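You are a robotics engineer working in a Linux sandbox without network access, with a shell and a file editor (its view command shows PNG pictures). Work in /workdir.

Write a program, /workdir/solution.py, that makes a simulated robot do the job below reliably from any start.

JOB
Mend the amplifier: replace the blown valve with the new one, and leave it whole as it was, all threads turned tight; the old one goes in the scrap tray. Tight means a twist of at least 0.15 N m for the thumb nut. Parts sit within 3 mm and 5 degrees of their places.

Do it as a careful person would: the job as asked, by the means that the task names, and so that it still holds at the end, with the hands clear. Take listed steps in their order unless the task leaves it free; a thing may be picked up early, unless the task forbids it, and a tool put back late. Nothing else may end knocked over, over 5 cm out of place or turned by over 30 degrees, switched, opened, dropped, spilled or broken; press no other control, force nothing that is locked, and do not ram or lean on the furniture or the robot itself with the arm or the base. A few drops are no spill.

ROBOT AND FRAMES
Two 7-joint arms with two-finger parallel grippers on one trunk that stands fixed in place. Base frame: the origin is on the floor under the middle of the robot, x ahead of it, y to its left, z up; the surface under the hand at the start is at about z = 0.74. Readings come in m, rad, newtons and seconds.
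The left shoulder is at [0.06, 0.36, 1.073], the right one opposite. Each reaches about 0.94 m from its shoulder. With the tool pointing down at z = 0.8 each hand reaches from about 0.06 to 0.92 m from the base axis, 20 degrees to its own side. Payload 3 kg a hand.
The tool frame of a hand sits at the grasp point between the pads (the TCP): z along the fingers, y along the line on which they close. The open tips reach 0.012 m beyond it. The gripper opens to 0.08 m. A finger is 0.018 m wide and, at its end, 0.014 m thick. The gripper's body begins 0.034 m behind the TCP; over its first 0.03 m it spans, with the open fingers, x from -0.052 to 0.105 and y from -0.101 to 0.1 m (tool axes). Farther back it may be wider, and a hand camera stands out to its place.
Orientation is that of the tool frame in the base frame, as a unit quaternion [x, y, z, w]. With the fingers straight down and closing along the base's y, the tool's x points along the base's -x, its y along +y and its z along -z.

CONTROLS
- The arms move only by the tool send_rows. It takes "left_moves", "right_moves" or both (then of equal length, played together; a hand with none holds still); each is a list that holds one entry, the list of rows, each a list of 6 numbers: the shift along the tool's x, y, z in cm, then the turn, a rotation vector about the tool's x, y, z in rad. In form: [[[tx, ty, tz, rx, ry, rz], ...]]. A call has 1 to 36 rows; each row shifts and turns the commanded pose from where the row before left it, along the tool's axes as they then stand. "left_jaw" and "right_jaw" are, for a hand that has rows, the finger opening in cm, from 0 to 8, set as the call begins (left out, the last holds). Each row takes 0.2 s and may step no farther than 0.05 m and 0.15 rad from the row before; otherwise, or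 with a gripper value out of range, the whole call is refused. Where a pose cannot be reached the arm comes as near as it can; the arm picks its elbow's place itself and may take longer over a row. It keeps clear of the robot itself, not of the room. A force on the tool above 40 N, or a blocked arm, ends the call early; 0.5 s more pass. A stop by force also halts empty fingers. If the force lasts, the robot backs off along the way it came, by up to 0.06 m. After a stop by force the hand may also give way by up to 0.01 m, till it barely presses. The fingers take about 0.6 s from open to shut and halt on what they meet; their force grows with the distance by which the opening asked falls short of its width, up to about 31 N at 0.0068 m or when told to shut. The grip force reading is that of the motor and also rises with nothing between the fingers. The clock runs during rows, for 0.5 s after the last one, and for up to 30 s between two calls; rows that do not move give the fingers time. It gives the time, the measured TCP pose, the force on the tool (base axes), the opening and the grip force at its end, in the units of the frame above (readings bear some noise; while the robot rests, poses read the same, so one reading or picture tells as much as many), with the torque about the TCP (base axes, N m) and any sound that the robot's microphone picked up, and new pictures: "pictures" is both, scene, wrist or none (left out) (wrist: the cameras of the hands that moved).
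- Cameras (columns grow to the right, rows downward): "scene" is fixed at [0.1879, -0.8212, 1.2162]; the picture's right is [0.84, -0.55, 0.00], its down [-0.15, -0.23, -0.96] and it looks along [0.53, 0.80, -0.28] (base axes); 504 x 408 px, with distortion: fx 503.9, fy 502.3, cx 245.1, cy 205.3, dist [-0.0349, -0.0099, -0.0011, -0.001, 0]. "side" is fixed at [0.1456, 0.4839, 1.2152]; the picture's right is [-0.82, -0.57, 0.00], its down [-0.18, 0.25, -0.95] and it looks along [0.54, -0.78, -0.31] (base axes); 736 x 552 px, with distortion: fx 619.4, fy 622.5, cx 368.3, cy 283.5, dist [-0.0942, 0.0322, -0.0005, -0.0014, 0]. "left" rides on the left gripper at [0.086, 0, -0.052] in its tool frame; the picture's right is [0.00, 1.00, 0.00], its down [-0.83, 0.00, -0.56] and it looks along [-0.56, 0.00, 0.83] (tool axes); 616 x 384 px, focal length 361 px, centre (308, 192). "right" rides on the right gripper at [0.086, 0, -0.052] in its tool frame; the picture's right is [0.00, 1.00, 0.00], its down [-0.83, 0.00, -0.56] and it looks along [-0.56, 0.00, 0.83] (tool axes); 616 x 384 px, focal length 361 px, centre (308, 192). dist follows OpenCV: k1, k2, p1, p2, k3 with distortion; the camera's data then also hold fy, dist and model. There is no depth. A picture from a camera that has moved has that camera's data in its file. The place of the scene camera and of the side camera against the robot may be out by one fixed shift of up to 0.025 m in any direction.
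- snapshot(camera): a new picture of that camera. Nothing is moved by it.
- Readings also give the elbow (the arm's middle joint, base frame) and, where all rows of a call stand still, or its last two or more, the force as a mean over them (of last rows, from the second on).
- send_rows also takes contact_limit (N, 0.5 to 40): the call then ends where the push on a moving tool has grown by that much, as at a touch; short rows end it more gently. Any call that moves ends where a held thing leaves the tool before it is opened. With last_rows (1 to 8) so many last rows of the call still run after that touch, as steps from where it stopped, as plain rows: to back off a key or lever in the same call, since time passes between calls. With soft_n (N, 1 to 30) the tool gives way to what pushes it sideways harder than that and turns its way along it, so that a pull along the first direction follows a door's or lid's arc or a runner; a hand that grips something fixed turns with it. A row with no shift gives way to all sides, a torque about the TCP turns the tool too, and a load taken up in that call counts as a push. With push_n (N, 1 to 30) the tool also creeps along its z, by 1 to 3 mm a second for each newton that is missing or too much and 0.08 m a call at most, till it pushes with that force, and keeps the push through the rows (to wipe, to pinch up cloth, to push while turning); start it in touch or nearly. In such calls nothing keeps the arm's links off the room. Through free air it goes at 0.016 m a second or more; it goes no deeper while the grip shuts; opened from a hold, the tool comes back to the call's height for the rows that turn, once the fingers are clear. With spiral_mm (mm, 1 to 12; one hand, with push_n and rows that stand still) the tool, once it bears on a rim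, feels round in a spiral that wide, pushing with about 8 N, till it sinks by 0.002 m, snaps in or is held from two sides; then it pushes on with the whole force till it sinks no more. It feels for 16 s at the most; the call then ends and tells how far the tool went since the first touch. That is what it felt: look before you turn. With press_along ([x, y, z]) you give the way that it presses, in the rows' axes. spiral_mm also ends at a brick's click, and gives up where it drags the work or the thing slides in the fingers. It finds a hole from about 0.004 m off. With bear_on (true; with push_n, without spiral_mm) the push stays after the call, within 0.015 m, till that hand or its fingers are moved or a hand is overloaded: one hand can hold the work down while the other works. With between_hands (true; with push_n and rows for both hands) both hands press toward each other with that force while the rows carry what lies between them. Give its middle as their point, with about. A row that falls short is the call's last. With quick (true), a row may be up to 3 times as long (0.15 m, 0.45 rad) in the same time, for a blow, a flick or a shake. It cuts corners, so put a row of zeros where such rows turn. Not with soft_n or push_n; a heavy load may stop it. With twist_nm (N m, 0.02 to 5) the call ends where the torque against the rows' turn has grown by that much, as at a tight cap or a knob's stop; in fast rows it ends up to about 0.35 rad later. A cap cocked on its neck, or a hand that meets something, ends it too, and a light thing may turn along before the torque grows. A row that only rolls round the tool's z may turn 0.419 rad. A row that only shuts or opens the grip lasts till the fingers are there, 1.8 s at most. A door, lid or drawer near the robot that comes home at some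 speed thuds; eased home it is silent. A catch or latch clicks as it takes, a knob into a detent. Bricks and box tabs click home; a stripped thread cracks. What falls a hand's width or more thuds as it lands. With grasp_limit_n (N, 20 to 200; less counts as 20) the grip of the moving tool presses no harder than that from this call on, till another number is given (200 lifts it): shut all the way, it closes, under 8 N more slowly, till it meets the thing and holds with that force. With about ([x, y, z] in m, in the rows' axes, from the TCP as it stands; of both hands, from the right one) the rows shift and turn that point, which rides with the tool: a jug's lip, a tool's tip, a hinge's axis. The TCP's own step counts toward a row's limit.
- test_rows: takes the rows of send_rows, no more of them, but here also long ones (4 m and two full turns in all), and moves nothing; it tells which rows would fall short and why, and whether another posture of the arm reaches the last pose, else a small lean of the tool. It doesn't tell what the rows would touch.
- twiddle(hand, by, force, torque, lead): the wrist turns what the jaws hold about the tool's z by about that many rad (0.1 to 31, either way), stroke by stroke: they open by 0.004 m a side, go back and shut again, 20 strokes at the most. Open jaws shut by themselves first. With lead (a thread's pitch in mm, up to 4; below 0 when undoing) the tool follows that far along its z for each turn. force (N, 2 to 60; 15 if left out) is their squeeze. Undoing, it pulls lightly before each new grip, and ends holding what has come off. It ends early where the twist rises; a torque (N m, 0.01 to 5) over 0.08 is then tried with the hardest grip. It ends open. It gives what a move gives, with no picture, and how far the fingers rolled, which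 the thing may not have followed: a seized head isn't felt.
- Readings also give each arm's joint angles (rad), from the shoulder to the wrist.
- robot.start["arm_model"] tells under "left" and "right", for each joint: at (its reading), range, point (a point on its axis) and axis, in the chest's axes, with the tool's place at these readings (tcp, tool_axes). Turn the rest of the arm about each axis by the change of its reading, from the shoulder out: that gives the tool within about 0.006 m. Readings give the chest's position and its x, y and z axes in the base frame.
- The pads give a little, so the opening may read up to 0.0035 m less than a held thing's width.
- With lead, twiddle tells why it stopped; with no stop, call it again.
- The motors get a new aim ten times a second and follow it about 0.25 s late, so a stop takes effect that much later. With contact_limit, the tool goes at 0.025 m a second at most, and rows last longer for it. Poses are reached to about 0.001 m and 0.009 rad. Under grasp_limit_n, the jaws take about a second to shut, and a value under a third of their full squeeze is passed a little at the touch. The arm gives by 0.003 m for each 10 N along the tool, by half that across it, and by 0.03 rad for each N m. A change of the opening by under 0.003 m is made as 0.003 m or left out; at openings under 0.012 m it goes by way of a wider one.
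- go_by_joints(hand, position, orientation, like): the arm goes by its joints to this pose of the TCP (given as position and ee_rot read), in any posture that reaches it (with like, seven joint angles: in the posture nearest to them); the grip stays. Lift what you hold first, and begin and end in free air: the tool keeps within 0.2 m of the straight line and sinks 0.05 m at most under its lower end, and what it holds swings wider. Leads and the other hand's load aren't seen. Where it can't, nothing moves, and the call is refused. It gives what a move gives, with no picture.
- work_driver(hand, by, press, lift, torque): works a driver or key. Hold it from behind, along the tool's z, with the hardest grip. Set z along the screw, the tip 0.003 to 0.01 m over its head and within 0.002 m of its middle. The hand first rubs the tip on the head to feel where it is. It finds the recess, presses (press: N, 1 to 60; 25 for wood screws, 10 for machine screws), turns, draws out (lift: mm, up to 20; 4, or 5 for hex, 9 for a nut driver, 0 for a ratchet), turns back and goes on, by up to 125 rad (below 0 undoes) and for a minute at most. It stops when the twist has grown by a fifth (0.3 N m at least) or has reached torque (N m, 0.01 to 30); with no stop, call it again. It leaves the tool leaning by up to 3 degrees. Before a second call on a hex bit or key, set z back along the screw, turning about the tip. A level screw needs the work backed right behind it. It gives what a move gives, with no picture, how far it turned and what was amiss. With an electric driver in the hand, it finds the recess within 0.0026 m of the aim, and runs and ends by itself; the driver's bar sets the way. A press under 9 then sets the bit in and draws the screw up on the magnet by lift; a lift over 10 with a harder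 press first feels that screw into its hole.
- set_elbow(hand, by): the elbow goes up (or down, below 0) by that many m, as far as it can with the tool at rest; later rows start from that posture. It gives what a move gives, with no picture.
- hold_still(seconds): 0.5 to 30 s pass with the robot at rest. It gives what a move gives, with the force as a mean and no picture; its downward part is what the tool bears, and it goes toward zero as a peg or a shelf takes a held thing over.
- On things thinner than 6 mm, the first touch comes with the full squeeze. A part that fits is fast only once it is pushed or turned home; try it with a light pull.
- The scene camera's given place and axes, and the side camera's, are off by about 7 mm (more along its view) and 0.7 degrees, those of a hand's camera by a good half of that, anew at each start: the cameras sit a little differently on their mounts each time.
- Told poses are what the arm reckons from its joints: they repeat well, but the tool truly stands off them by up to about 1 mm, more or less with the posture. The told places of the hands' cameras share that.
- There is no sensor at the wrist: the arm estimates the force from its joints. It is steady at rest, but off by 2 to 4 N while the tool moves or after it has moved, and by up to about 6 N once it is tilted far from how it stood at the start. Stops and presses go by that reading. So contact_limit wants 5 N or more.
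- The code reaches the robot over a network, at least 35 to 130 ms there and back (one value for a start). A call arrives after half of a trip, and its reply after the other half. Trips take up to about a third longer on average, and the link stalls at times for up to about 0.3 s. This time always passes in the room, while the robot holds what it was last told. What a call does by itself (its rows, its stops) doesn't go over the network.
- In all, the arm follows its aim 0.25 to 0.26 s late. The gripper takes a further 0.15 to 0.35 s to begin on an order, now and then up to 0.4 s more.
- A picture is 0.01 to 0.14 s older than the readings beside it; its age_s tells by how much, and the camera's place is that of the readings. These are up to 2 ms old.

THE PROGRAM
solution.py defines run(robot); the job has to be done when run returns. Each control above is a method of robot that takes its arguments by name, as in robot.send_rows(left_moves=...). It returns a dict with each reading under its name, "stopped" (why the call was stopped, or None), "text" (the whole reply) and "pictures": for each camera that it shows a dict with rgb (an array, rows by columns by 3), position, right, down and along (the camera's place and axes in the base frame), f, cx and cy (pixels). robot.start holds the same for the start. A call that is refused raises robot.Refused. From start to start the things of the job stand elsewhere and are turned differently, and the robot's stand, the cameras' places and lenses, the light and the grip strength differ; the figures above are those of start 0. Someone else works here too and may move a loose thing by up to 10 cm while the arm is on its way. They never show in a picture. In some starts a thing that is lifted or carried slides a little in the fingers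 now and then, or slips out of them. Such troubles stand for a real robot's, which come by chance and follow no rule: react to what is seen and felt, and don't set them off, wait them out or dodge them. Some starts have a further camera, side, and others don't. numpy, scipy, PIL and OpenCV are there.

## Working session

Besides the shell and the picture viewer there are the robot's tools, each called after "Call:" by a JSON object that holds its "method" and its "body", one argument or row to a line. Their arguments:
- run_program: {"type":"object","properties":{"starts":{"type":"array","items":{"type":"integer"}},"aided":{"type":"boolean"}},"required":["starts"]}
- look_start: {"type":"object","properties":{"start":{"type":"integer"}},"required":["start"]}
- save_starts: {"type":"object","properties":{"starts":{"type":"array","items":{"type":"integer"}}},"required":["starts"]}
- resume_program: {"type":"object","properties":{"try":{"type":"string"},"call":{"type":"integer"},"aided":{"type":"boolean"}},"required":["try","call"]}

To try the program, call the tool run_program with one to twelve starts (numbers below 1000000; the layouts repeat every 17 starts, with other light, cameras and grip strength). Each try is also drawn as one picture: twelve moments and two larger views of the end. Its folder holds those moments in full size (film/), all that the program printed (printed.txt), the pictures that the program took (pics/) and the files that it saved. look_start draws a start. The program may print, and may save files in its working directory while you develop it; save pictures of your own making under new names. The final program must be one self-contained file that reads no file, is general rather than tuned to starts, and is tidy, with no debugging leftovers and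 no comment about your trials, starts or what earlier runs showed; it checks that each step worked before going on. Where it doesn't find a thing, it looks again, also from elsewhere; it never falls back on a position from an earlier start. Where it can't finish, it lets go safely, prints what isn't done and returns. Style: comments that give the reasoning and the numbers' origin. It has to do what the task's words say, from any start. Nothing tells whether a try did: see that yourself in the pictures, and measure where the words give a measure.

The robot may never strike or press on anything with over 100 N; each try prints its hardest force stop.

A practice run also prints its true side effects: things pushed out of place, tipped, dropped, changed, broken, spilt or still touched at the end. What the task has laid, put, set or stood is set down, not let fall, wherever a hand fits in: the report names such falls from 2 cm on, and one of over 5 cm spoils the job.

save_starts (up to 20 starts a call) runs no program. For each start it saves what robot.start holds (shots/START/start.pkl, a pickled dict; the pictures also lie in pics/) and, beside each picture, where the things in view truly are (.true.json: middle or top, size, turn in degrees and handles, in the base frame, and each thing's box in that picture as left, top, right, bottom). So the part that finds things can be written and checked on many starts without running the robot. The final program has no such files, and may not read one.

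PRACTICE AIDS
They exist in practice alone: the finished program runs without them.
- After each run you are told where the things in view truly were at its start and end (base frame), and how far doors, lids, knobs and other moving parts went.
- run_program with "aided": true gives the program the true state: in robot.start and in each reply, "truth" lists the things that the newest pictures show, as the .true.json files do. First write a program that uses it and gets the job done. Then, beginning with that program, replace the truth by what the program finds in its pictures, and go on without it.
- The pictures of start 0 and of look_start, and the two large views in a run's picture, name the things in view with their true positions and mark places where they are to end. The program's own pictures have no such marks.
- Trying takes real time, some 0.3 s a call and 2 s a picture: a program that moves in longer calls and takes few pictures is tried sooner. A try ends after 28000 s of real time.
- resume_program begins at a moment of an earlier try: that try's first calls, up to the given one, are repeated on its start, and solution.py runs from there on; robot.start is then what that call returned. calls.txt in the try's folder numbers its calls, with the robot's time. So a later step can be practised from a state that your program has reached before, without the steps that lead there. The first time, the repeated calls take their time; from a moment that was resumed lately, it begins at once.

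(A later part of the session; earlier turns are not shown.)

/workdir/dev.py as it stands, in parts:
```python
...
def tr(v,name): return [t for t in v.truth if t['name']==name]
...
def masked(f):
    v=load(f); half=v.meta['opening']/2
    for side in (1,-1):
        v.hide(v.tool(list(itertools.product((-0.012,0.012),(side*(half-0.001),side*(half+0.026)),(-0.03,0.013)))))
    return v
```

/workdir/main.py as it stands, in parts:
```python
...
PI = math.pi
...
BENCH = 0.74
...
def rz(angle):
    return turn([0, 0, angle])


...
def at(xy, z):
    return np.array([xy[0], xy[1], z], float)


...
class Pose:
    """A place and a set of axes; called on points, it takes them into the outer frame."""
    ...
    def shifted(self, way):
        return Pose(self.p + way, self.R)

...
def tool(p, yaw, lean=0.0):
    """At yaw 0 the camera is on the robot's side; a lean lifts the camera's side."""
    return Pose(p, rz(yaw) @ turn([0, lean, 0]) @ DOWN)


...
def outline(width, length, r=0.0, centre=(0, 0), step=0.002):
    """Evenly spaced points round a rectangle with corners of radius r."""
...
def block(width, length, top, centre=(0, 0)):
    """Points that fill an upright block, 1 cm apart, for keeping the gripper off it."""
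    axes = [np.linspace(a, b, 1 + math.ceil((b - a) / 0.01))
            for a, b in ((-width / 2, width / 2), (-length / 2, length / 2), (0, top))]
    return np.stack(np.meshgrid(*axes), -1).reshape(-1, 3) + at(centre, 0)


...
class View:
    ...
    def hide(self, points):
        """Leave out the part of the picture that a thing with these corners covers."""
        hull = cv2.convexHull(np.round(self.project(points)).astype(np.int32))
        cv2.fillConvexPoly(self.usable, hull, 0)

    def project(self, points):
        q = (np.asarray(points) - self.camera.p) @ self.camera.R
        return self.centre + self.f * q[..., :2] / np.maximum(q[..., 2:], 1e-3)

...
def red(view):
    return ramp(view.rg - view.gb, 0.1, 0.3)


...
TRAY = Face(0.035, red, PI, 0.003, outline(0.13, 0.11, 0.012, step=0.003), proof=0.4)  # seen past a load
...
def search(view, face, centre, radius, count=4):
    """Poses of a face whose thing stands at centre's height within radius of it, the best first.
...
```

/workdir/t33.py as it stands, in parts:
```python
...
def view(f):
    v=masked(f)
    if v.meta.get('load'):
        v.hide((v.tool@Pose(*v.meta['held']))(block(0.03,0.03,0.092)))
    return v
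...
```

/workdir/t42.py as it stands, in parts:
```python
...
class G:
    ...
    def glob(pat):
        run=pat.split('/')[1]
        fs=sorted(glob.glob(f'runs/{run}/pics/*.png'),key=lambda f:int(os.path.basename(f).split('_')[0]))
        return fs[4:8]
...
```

View /workdir/v/o.png

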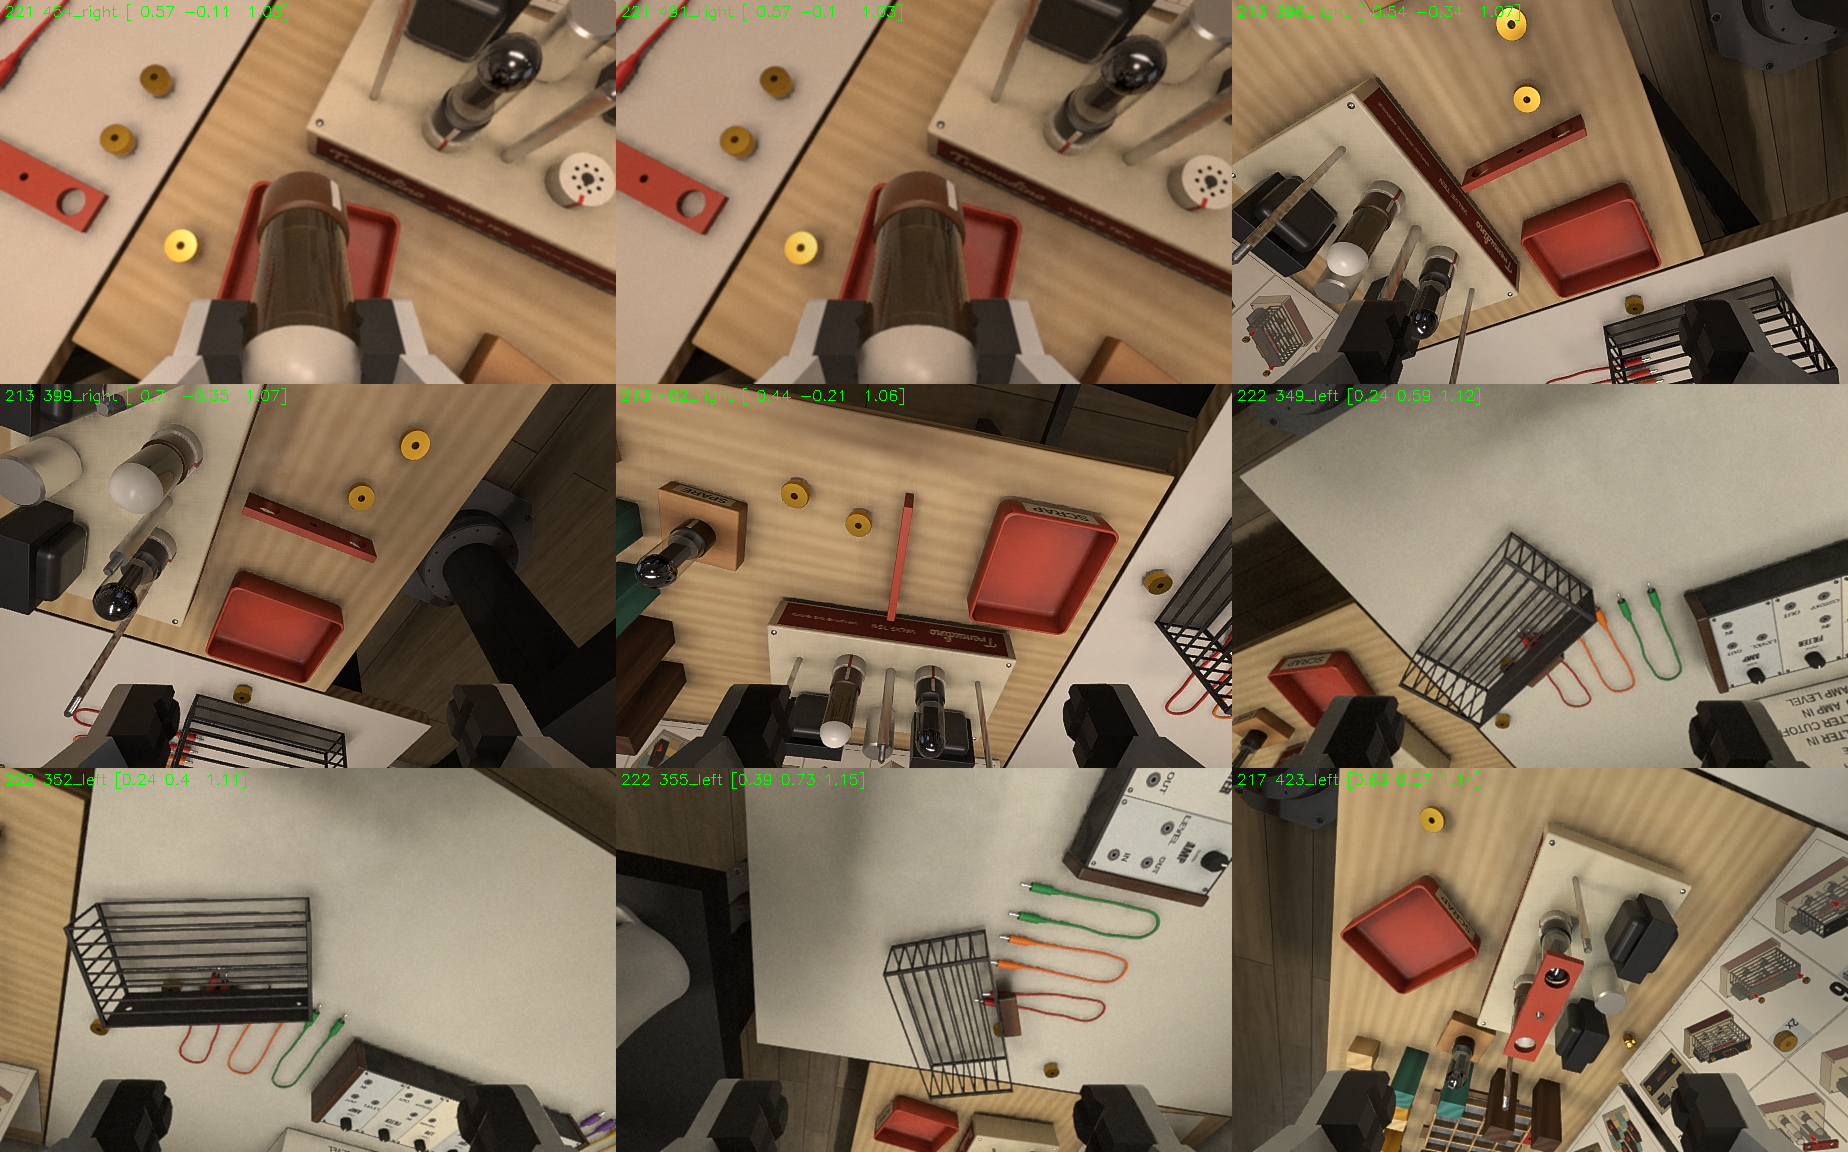

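```bash
cd /workdir; ls runs/03[02]_start*/*lay_in_tray*.pkl | wc -l; ls runs/032_start0/*lay_in_tray*; cat > t46.py <<'E'
from dev import *
def tray_shows(view, tray):
    inside = np.zeros(view.light.shape, np.uint8)
    corners = [at(p, z) for p in outline(0.13, 0.11, 0.012) for z in (0, TRAY.height)]
    cv2.fillConvexPoly(inside, cv2.convexHull(np.round(view.project(tray(corners))).astype(np.int32)), 1)
    depth = cv2.distanceTransform(inside, cv2.DIST_L2, 5) - cv2.distanceTransform(1 - inside, cv2.DIST_L2, 5)
    bands=[view.usable*(abs(depth - d) < 6) for d in (12, -12)]
    r=[(red(view)*b).sum()/(b.sum()+1) for b in bands]
    return r[0]-r[1],r,[b.sum() for b in bands]
if __name__=='__main__':
  for f in sorted(glob.glob('runs/0[2-4]*_start*/*lay_in_tray*.pkl')):
    v=masked(f)
    if v.tool.tilt<0.5 or not v.meta.get('held'): continue
    v.hide((v.tool@Pose(*v.meta['held']))(block(0.03,0.03,0.092)))
    T=tr(v,'scrap tray')
    if not T: print(f,'no truth'); continue
    t=T[0]; best=None
    for k in (0,90):
        P=Pose(at(t['centre'],BENCH),rz(math.radians(t['yaw']+k))); s=tray_shows(v,P)
        if best is None or s[0]>best[0][0]: best=(s,P,k)
    s,P,k=best
    sh=[max(tray_shows(v,P.shifted(rz(a)@[d,0,0]))[0] for a in np.arange(12)*PI/6) for d in (0.02,0.03,0.05,0.08)]
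    lo=min(tray_shows(v,P.shifted(rz(a)@[0.004,0,0]))[0] for a in np.arange(6)*PI/3)
    print(f[5:22],k,round(s[0],2),np.array(s[1]),s[2],'4mm',round(lo,2),'moved',np.array(sh))
E
python t46.py
```

```text
51
021_start1/p063_r 90 1.0 [1. 0.] [np.float32(4112.0), np.float32(6170.0)] 4mm 0.76 moved [0.42 0.3  0.16 0.07]
021_start1/p067_r 90 1.0 [1. 0.] [np.float32(3734.0), np.float32(6055.0)] 4mm 0.77 moved [0.42 0.31 0.23 0.09]
021_start1/p071_r 90 1.0 [1. 0.] [np.float32(3885.0), np.float32(5840.0)] 4mm 0.79 moved [0.41 0.28 0.4  0.07]
021_start1/p075_r 90 1.0 [1. 0.] [np.float32(3925.0), np.float32(5882.0)] 4mm 0.81 moved [0.4  0.22 0.19 0.07]
021_start1/p079_r 90 1.0 [1. 0.] [np.float32(3961.0), np.float32(5936.0)] 4mm 0.8 moved [0.43 0.26 0.33 0.07]
021_start1/p083_r 90 1.0 [1. 0.] [np.float32(4049.0), np.float32(6018.0)] 4mm 0.79 moved [0.41 0.27 0.26 0.07]
021_start1/p086_r 90 1.0 [1. 0.] [np.float32(3792.0), np.float32(5838.0)] 4mm 0.81 moved [0.41 0.24 0.16 0.07]
021_start3/p040_r 90 1.0 [1. 0.] [np.float32(3409.0), np.float32(5098.0)] 4mm 0.77 moved [0.43 0.31 0.39 0.1 ]
021_start3/p044_r 90 1.0 [1. 0.] [np.float32(3437.0), np.float32(5447.0)] 4mm 0.78 moved [0.43 0.3  0.24 0.11]
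021_start3/p048_r 90 1.0 [1. 0.] [np.float32(3311.0), np.float32(4522.0)] 4mm 0.77 moved [0.38 0.31 0.19 0.12]
021_start3/p052_r 90 1.0 [1. 0.] [np.float32(3371.0), np.float32(5248.0)] 4mm 0.79 moved [0.42 0.28 0.41 0.1 ]
021_start3/p056_r 90 1.0 [1. 0.] [np.float32(3123.0), np.float32(4520.0)] 4mm 0.79 moved [0.36 0.32 0.18 0.03]
021_start3/p060_r 90 1.0 [1. 0.] [np.float32(3209.0), np.float32(4683.0)] 4mm 0.81 moved [0.39 0.33 0.17 0.06]
021_start3/p063_r 90 1.0 [1. 0.] [np.float32(3402.0), np.float32(5204.0)] 4mm 0.8 moved [0.42 0.28 0.46 0.1 ]
021_start7/p041_r 90 1.0 [1. 0.] [np.float32(3540.0), np.float32(6232.0)] 4mm 0.79 moved [0.64 0.62 0.65 0.29]
021_start7/p045_r 90 1.0 [1. 0.] [np.float32(3457.0), np.float32(6305.0)] 4mm 0.8 moved [0.64 0.64 0.66 0.29]
021_start7/p049_r 90 1.0 [1. 0.] [np.float32(3572.0), np.float32(6339.0)] 4mm 0.79 moved [0.64 0.63 0.64 0.29]
021_start7/p053_r 90 1.0 [1. 0.] [np.float32(3950.0), np.float32(6367.0)] 4mm 0.8 moved [0.65 0.62 0.64 0.29]
021_start7/p057_r 90 1.0 [1. 0.] [np.float32(3896.0), np.float32(6252.0)] 4mm 0.81 moved [0.64 0.61 0.6  0.29]
021_start7/p061_r 90 1.0 [1. 0.] [np.float32(3891.0), np.float32(6425.0)] 4mm 0.83 moved [0.66 0.63 0.6  0.29]
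021_start7/p064_r 90 1.0 [1. 0.] [np.float32(3935.0), np.float32(6010.0)] 4mm 0.82 moved [0.61 0.58 0.55 0.31]
022_start1/p063_r 90 1.0 [1. 0.] [np.float32(4276.0), np.float32(6179.0)] 4mm 0.77 moved [0.42 0.29 0.14 0.07]
022_start13/p053_ 90 1.0 [1. 0.] [np.float32(3565.0), np.float32(5799.0)] 4mm 0.9 moved [0.65 0.51 0.23 0.08]
022_start13/p070_ 90 1.0 [1. 0.] [np.float32(4521.0), np.float32(5950.0)] 4mm 0.83 moved [0.45 0.35 0.29 0.19]
022_start14/p053_ 90 1.0 [1. 0.] [np.float32(1273.0), np.float32(2940.0)] 4mm 0.9 moved [0.62 0.5  0.31 0.23]
022_start14/p058_ 90 1.0 [1. 0.] [np.float32(1316.0), np.float32(3059.0)] 4mm 0.91 moved [0.6  0.49 0.25 0.22]
022_start14/p063_ 90 1.0 [1. 0.] [np.float32(1472.0), np.float32(3123.0)] 4mm 0.91 moved [0.61 0.47 0.16 0.2 ]
022_start14/p068_ 90 1.0 [1. 0.] [np.float32(1596.0), np.float32(3038.0)] 4mm 0.91 moved [0.6  0.5  0.18 0.21]
022_start14/p073_ 90 1.0 [1. 0.] [np.float32(1467.0), np.float32(3041.0)] 4mm 0.88 moved [0.54 0.42 0.17 0.24]
022_start14/p078_ 90 1.0 [1. 0.] [np.float32(1496.0), np.float32(3095.0)] 4mm 0.9 moved [0.54 0.4  0.2  0.26]
022_start14/p081_ 90 1.0 [1. 0.] [np.float32(1588.0), np.float32(3140.0)] 4mm 0.9 moved [0.52 0.41 0.15 0.25]
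022_start3/p043_r 90 1.0 [1. 0.] [np.float32(3952.0), np.float32(6589.0)] 4mm 0.79 moved [0.48 0.27 0.13 0.09]
022_start4/p049_r 90 1.0 [1. 0.] [np.float32(3815.0), np.float32(5888.0)] 4mm 0.82 moved [0.44 0.32 0.39 0.36]
022_start7/p053_r 90 1.0 [1. 0.] [np.float32(3378.0), np.float32(6120.0)] 4mm 0.8 moved [0.62 0.6  0.63 0.3 ]
026_start1/p061_r 90 1.0 [1. 0.] [np.float32(2741.0), np.float32(5574.0)] 4mm 0.89 moved [0.5  0.38 0.49 0.16]
026_start10/p055_ 90 1.0 [1. 0.] [np.float32(2382.0), np.float32(3365.0)] 4mm 0.88 moved [0.47 0.31 0.04 0.2 ]
026_start11/p051_ 90 1.0 [1. 0.] [np.float32(2874.0), np.float32(4255.0)] 4mm 0.85 moved [0.61 0.43 0.2  0.03]
026_start12/p055_ 90 0.98 [1.   0.02] [np.float32(2497.0), np.float32(4482.0)] 4mm 0.75 moved [0.56 0.56 0.47 0.15]
026_start13/p051_ 90 1.0 [1. 0.] [np.float32(1844.0), np.float32(4082.0)] 4mm 0.88 moved [0.62 0.53 0.49 0.14]
026_start15/p051_ 90 1.0 [1. 0.] [np.float32(2005.0), np.float32(4219.0)] 4mm 0.88 moved [0.62 0.54 0.31 0.12]
026_start3/p061_r 90 1.0 [1. 0.] [np.float32(2726.0), np.float32(3865.0)] 4mm 0.82 moved [0.43 0.36 0.25 0.06]
026_start4/p041_r 90 1.0 [1. 0.] [np.float32(2375.0), np.float32(4668.0)] 4mm 0.88 moved [0.61 0.45 0.2  0.27]
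026_start5/p055_r 90 1.0 [1. 0.] [np.float32(2338.0), np.float32(4246.0)] 4mm 0.94 moved [0.66 0.66 0.8  0.46]
026_start8/p041_r 90 1.0 [1. 0.] [np.float32(2348.0), np.float32(3628.0)] 4mm 0.9 moved [0.58 0.36 0.21 0.09]
026_start9/p052_r 90 1.0 [1. 0.] [np.float32(1932.0), np.float32(4273.0)] 4mm 0.89 moved [0.65 0.63 0.95 0.37]
026_start9/p053_r 90 1.0 [1. 0.] [np.float32(1995.0), np.float32(3908.0)] 4mm 0.93 moved [0.88 0.9  0.62 0.42]
030_start100/p051 90 1.0 [1. 0.] [np.float32(1915.0), np.float32(3795.0)] 4mm 0.93 moved [0.62 0.53 0.26 0.11]
030_start101/p041 90 1.0 [1. 0.] [np.float32(1998.0), np.float32(4047.0)] 4mm 0.94 moved [0.64 0.67 0.71 0.54]
030_start102/p041 90 1.0 [1. 0.] [np.float32(2483.0), np.float32(3833.0)] 4mm 0.9 moved [0.52 0.32 0.25 0.11]
030_start103/p055 90 1.0 [1. 0.] [np.float32(1976.0), np.float32(4252.0)] 4mm 0.94 moved [0.53 0.39 0.2  0.09]
030_start104/p051 90 1.0 [1. 0.] [np.float32(2502.0), np.float32(3777.0)] 4mm 0.89 moved [0.65 0.6  0.4  0.27]
030_start105/p041 90 1.0 [1. 0.] [np.float32(2284.0), np.float32(3438.0)] 4mm 0.89 moved [0.48 0.34 0.42 0.1 ]
030_start106/p041 90 1.0 [1. 0.] [np.float32(1994.0), np.float32(3993.0)] 4mm 0.83 moved [0.6  0.52 0.26 0.22]
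030_start107/p061 90 1.0 [1. 0.] [np.float32(1938.0), np.float32(3977.0)] 4mm 0.82 moved [0.62 0.66 0.89 0.19]
030_start108/p055 90 1.0 [1. 0.] [np.float32(1732.0), np.float32(3617.0)] 4mm 0.93 moved [0.61 0.66 0.72 0.17]
030_start109/p051 90 1.0 [1. 0.] [np.float32(1942.0), np.float32(4212.0)] 4mm 0.91 moved [0.62 0.6  0.53 0.29]
030_start110/p041 90 1.0 [1. 0.] [np.float32(2931.0), np.float32(4361.0)] 4mm 0.87 moved [0.49 0.31 0.21 0.08]
030_start111/p060 90 1.0 [1. 0.] [np.float32(2156.0), np.float32(4323.0)] 4mm 0.93 moved [0.63 0.65 0.86 0.35]
030_start111/p061 90 1.0 [1. 0.] [np.float32(2676.0), np.float32(4036.0)] 4mm 0.87 moved [0.64 0.59 0.56 0.3 ]
030_start111/p062 90 1.0 [1. 0.] [np.float32(2265.0), np.float32(4975.0)] 4mm 0.87 moved [0.73 0.72 0.65 0.45]
031_start1/p077_r 90 1.0 [1. 0.] [np.float32(2449.0), np.float32(5172.0)] 4mm 0.88 moved [0.5  0.33 0.41 0.21]
031_start10/p096_ 90 1.0 [1. 0.] [np.float32(1921.0), np.float32(4544.0)] 4mm 0.83 moved [0.63 0.44 0.36 0.33]
031_start4/p066_r 90 1.0 [1. 0.] [np.float32(2296.0), np.float32(4451.0)] 4mm 0.88 moved [0.61 0.45 0.23 0.26]
031_start7/p080_r 90 1.0 [1. 0.] [np.float32(2304.0), np.float32(4792.0)] 4mm 0.86 moved [0.64 0.63 0.7  0.26]
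031_start8/p050_r 90 1.0 [1. 0.] [np.float32(2423.0), np.float32(3775.0)] 4mm 0.88 moved [0.6  0.38 0.18 0.09]
032_start1/p087_r 90 1.0 [1. 0.] [np.float32(2526.0), np.float32(4975.0)] 4mm 0.89 moved [0.5  0.32 0.5  0.19]
032_start10/p072_ 90 1.0 [1. 0.] [np.float32(1843.0), np.float32(4483.0)] 4mm 0.81 moved [0.62 0.44 0.18 0.31]
032_start10/p077_ 90 1.0 [1. 0.] [np.float32(1895.0), np.float32(4478.0)] 4mm 0.81 moved [0.62 0.43 0.25 0.32]
032_start10/p082_ 90 1.0 [1. 0.] [np.float32(1863.0), np.float32(4369.0)] 4mm 0.82 moved [0.63 0.43 0.24 0.32]
032_start13/p065_ 90 1.0 [1. 0.] [np.float32(2034.0), np.float32(4368.0)] 4mm 0.89 moved [0.61 0.54 0.52 0.27]
032_start16/p059_ 90 1.0 [1. 0.] [np.float32(1719.0), np.float32(3933.0)] 4mm 0.89 moved [0.61 0.67 0.81 0.28]
032_start3/p070_r 90 1.0 [1. 0.] [np.float32(2728.0), np.float32(3847.0)] 4mm 0.85 moved [0.43 0.35 0.36 0.08]
032_start4/p055_r 90 1.0 [1. 0.] [np.float32(2308.0), np.float32(4615.0)] 4mm 0.89 moved [0.61 0.46 0.21 0.27]
032_start6/p072_r 90 1.0 [1. 0.] [np.float32(2191.0), np.float32(4586.0)] 4mm 0.89 moved [0.64 0.63 0.85 0.15]
032_start7/p059_r 90 1.0 [1. 0.] [np.float32(2120.0), np.float32(4173.0)] 4mm 0.86 moved [0.64 0.63 0.71 0.25]
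032_start8/p065_r 90 1.0 [1. 0.] [np.float32(2107.0), np.float32(4215.0)] 4mm 0.85 moved [0.62 0.46 0.16 0.12]
032_start8/p066_r 90 1.0 [1. 0.] [np.float32(1166.0), np.float32(2793.0)] 4mm 0.93 moved [0.73 0.56 0.52 0.07]
032_start8/p067_r 90 1.0 [1. 0.] [np.float32(1423.0), np.float32(2813.0)] 4mm 0.88 moved [0.72 0.51 0.28 0.22]
032_start8/p068_r 90 1.0 [1. 0.] [np.float32(1849.0), np.float32(4266.0)] 4mm 0.87 moved [0.61 0.47 0.49 0.17]ls: cannot access 'runs/032_start0/*lay_in_tray*': No such file or directory
```

```bash
cd /workdir; grep -h "SIGHT scrap tray at" runs/03[012]_start*/log.txt | sed 's/.*ERR \[\([^]]*\)\].*/\1/' | python -c "
import sys,numpy as np
e=np.array([[float(x) for x in l.split(',')] for l in sys.stdin if l[0] in '-0123456789']); d=np.hypot(e[:,0],e[:,1]); print(len(d),np.percentile(d,[50,90,99,100]))"
sed -i 's/for d in (12, -12)/for d in (15, -15)/; s/\[0.004,0,0\]/[0.006,0,0]/' t46.py; python t46.py | sed 's/\[np.float.*\] 4mm/6mm/' | awk '{print}' | cut -c1-100 | python -c "
import sys,re,numpy as np
R=[]
for l in sys.stdin:
    m=re.search(r'6mm ([\d.]+) moved \[(.*)\]',l)
    if m: R.append([float(m[1])]+[float(x) for x in m[2].split()])
R=np.array(R); print(np.percentile(R,[0,10,50,90,100],axis=0))"
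```

```text
94 [1.64770824 3.91162044 6.09448012 6.18465844]
[[0.72  0.47  0.33  0.06  0.07 ]
 [0.75  0.55  0.39  0.26  0.098]
 [0.85  0.64  0.61  0.47  0.24 ]
 [0.902 0.68  0.672 0.824 0.382]
 [0.95  0.85  0.95  0.97  0.7  ]]
```

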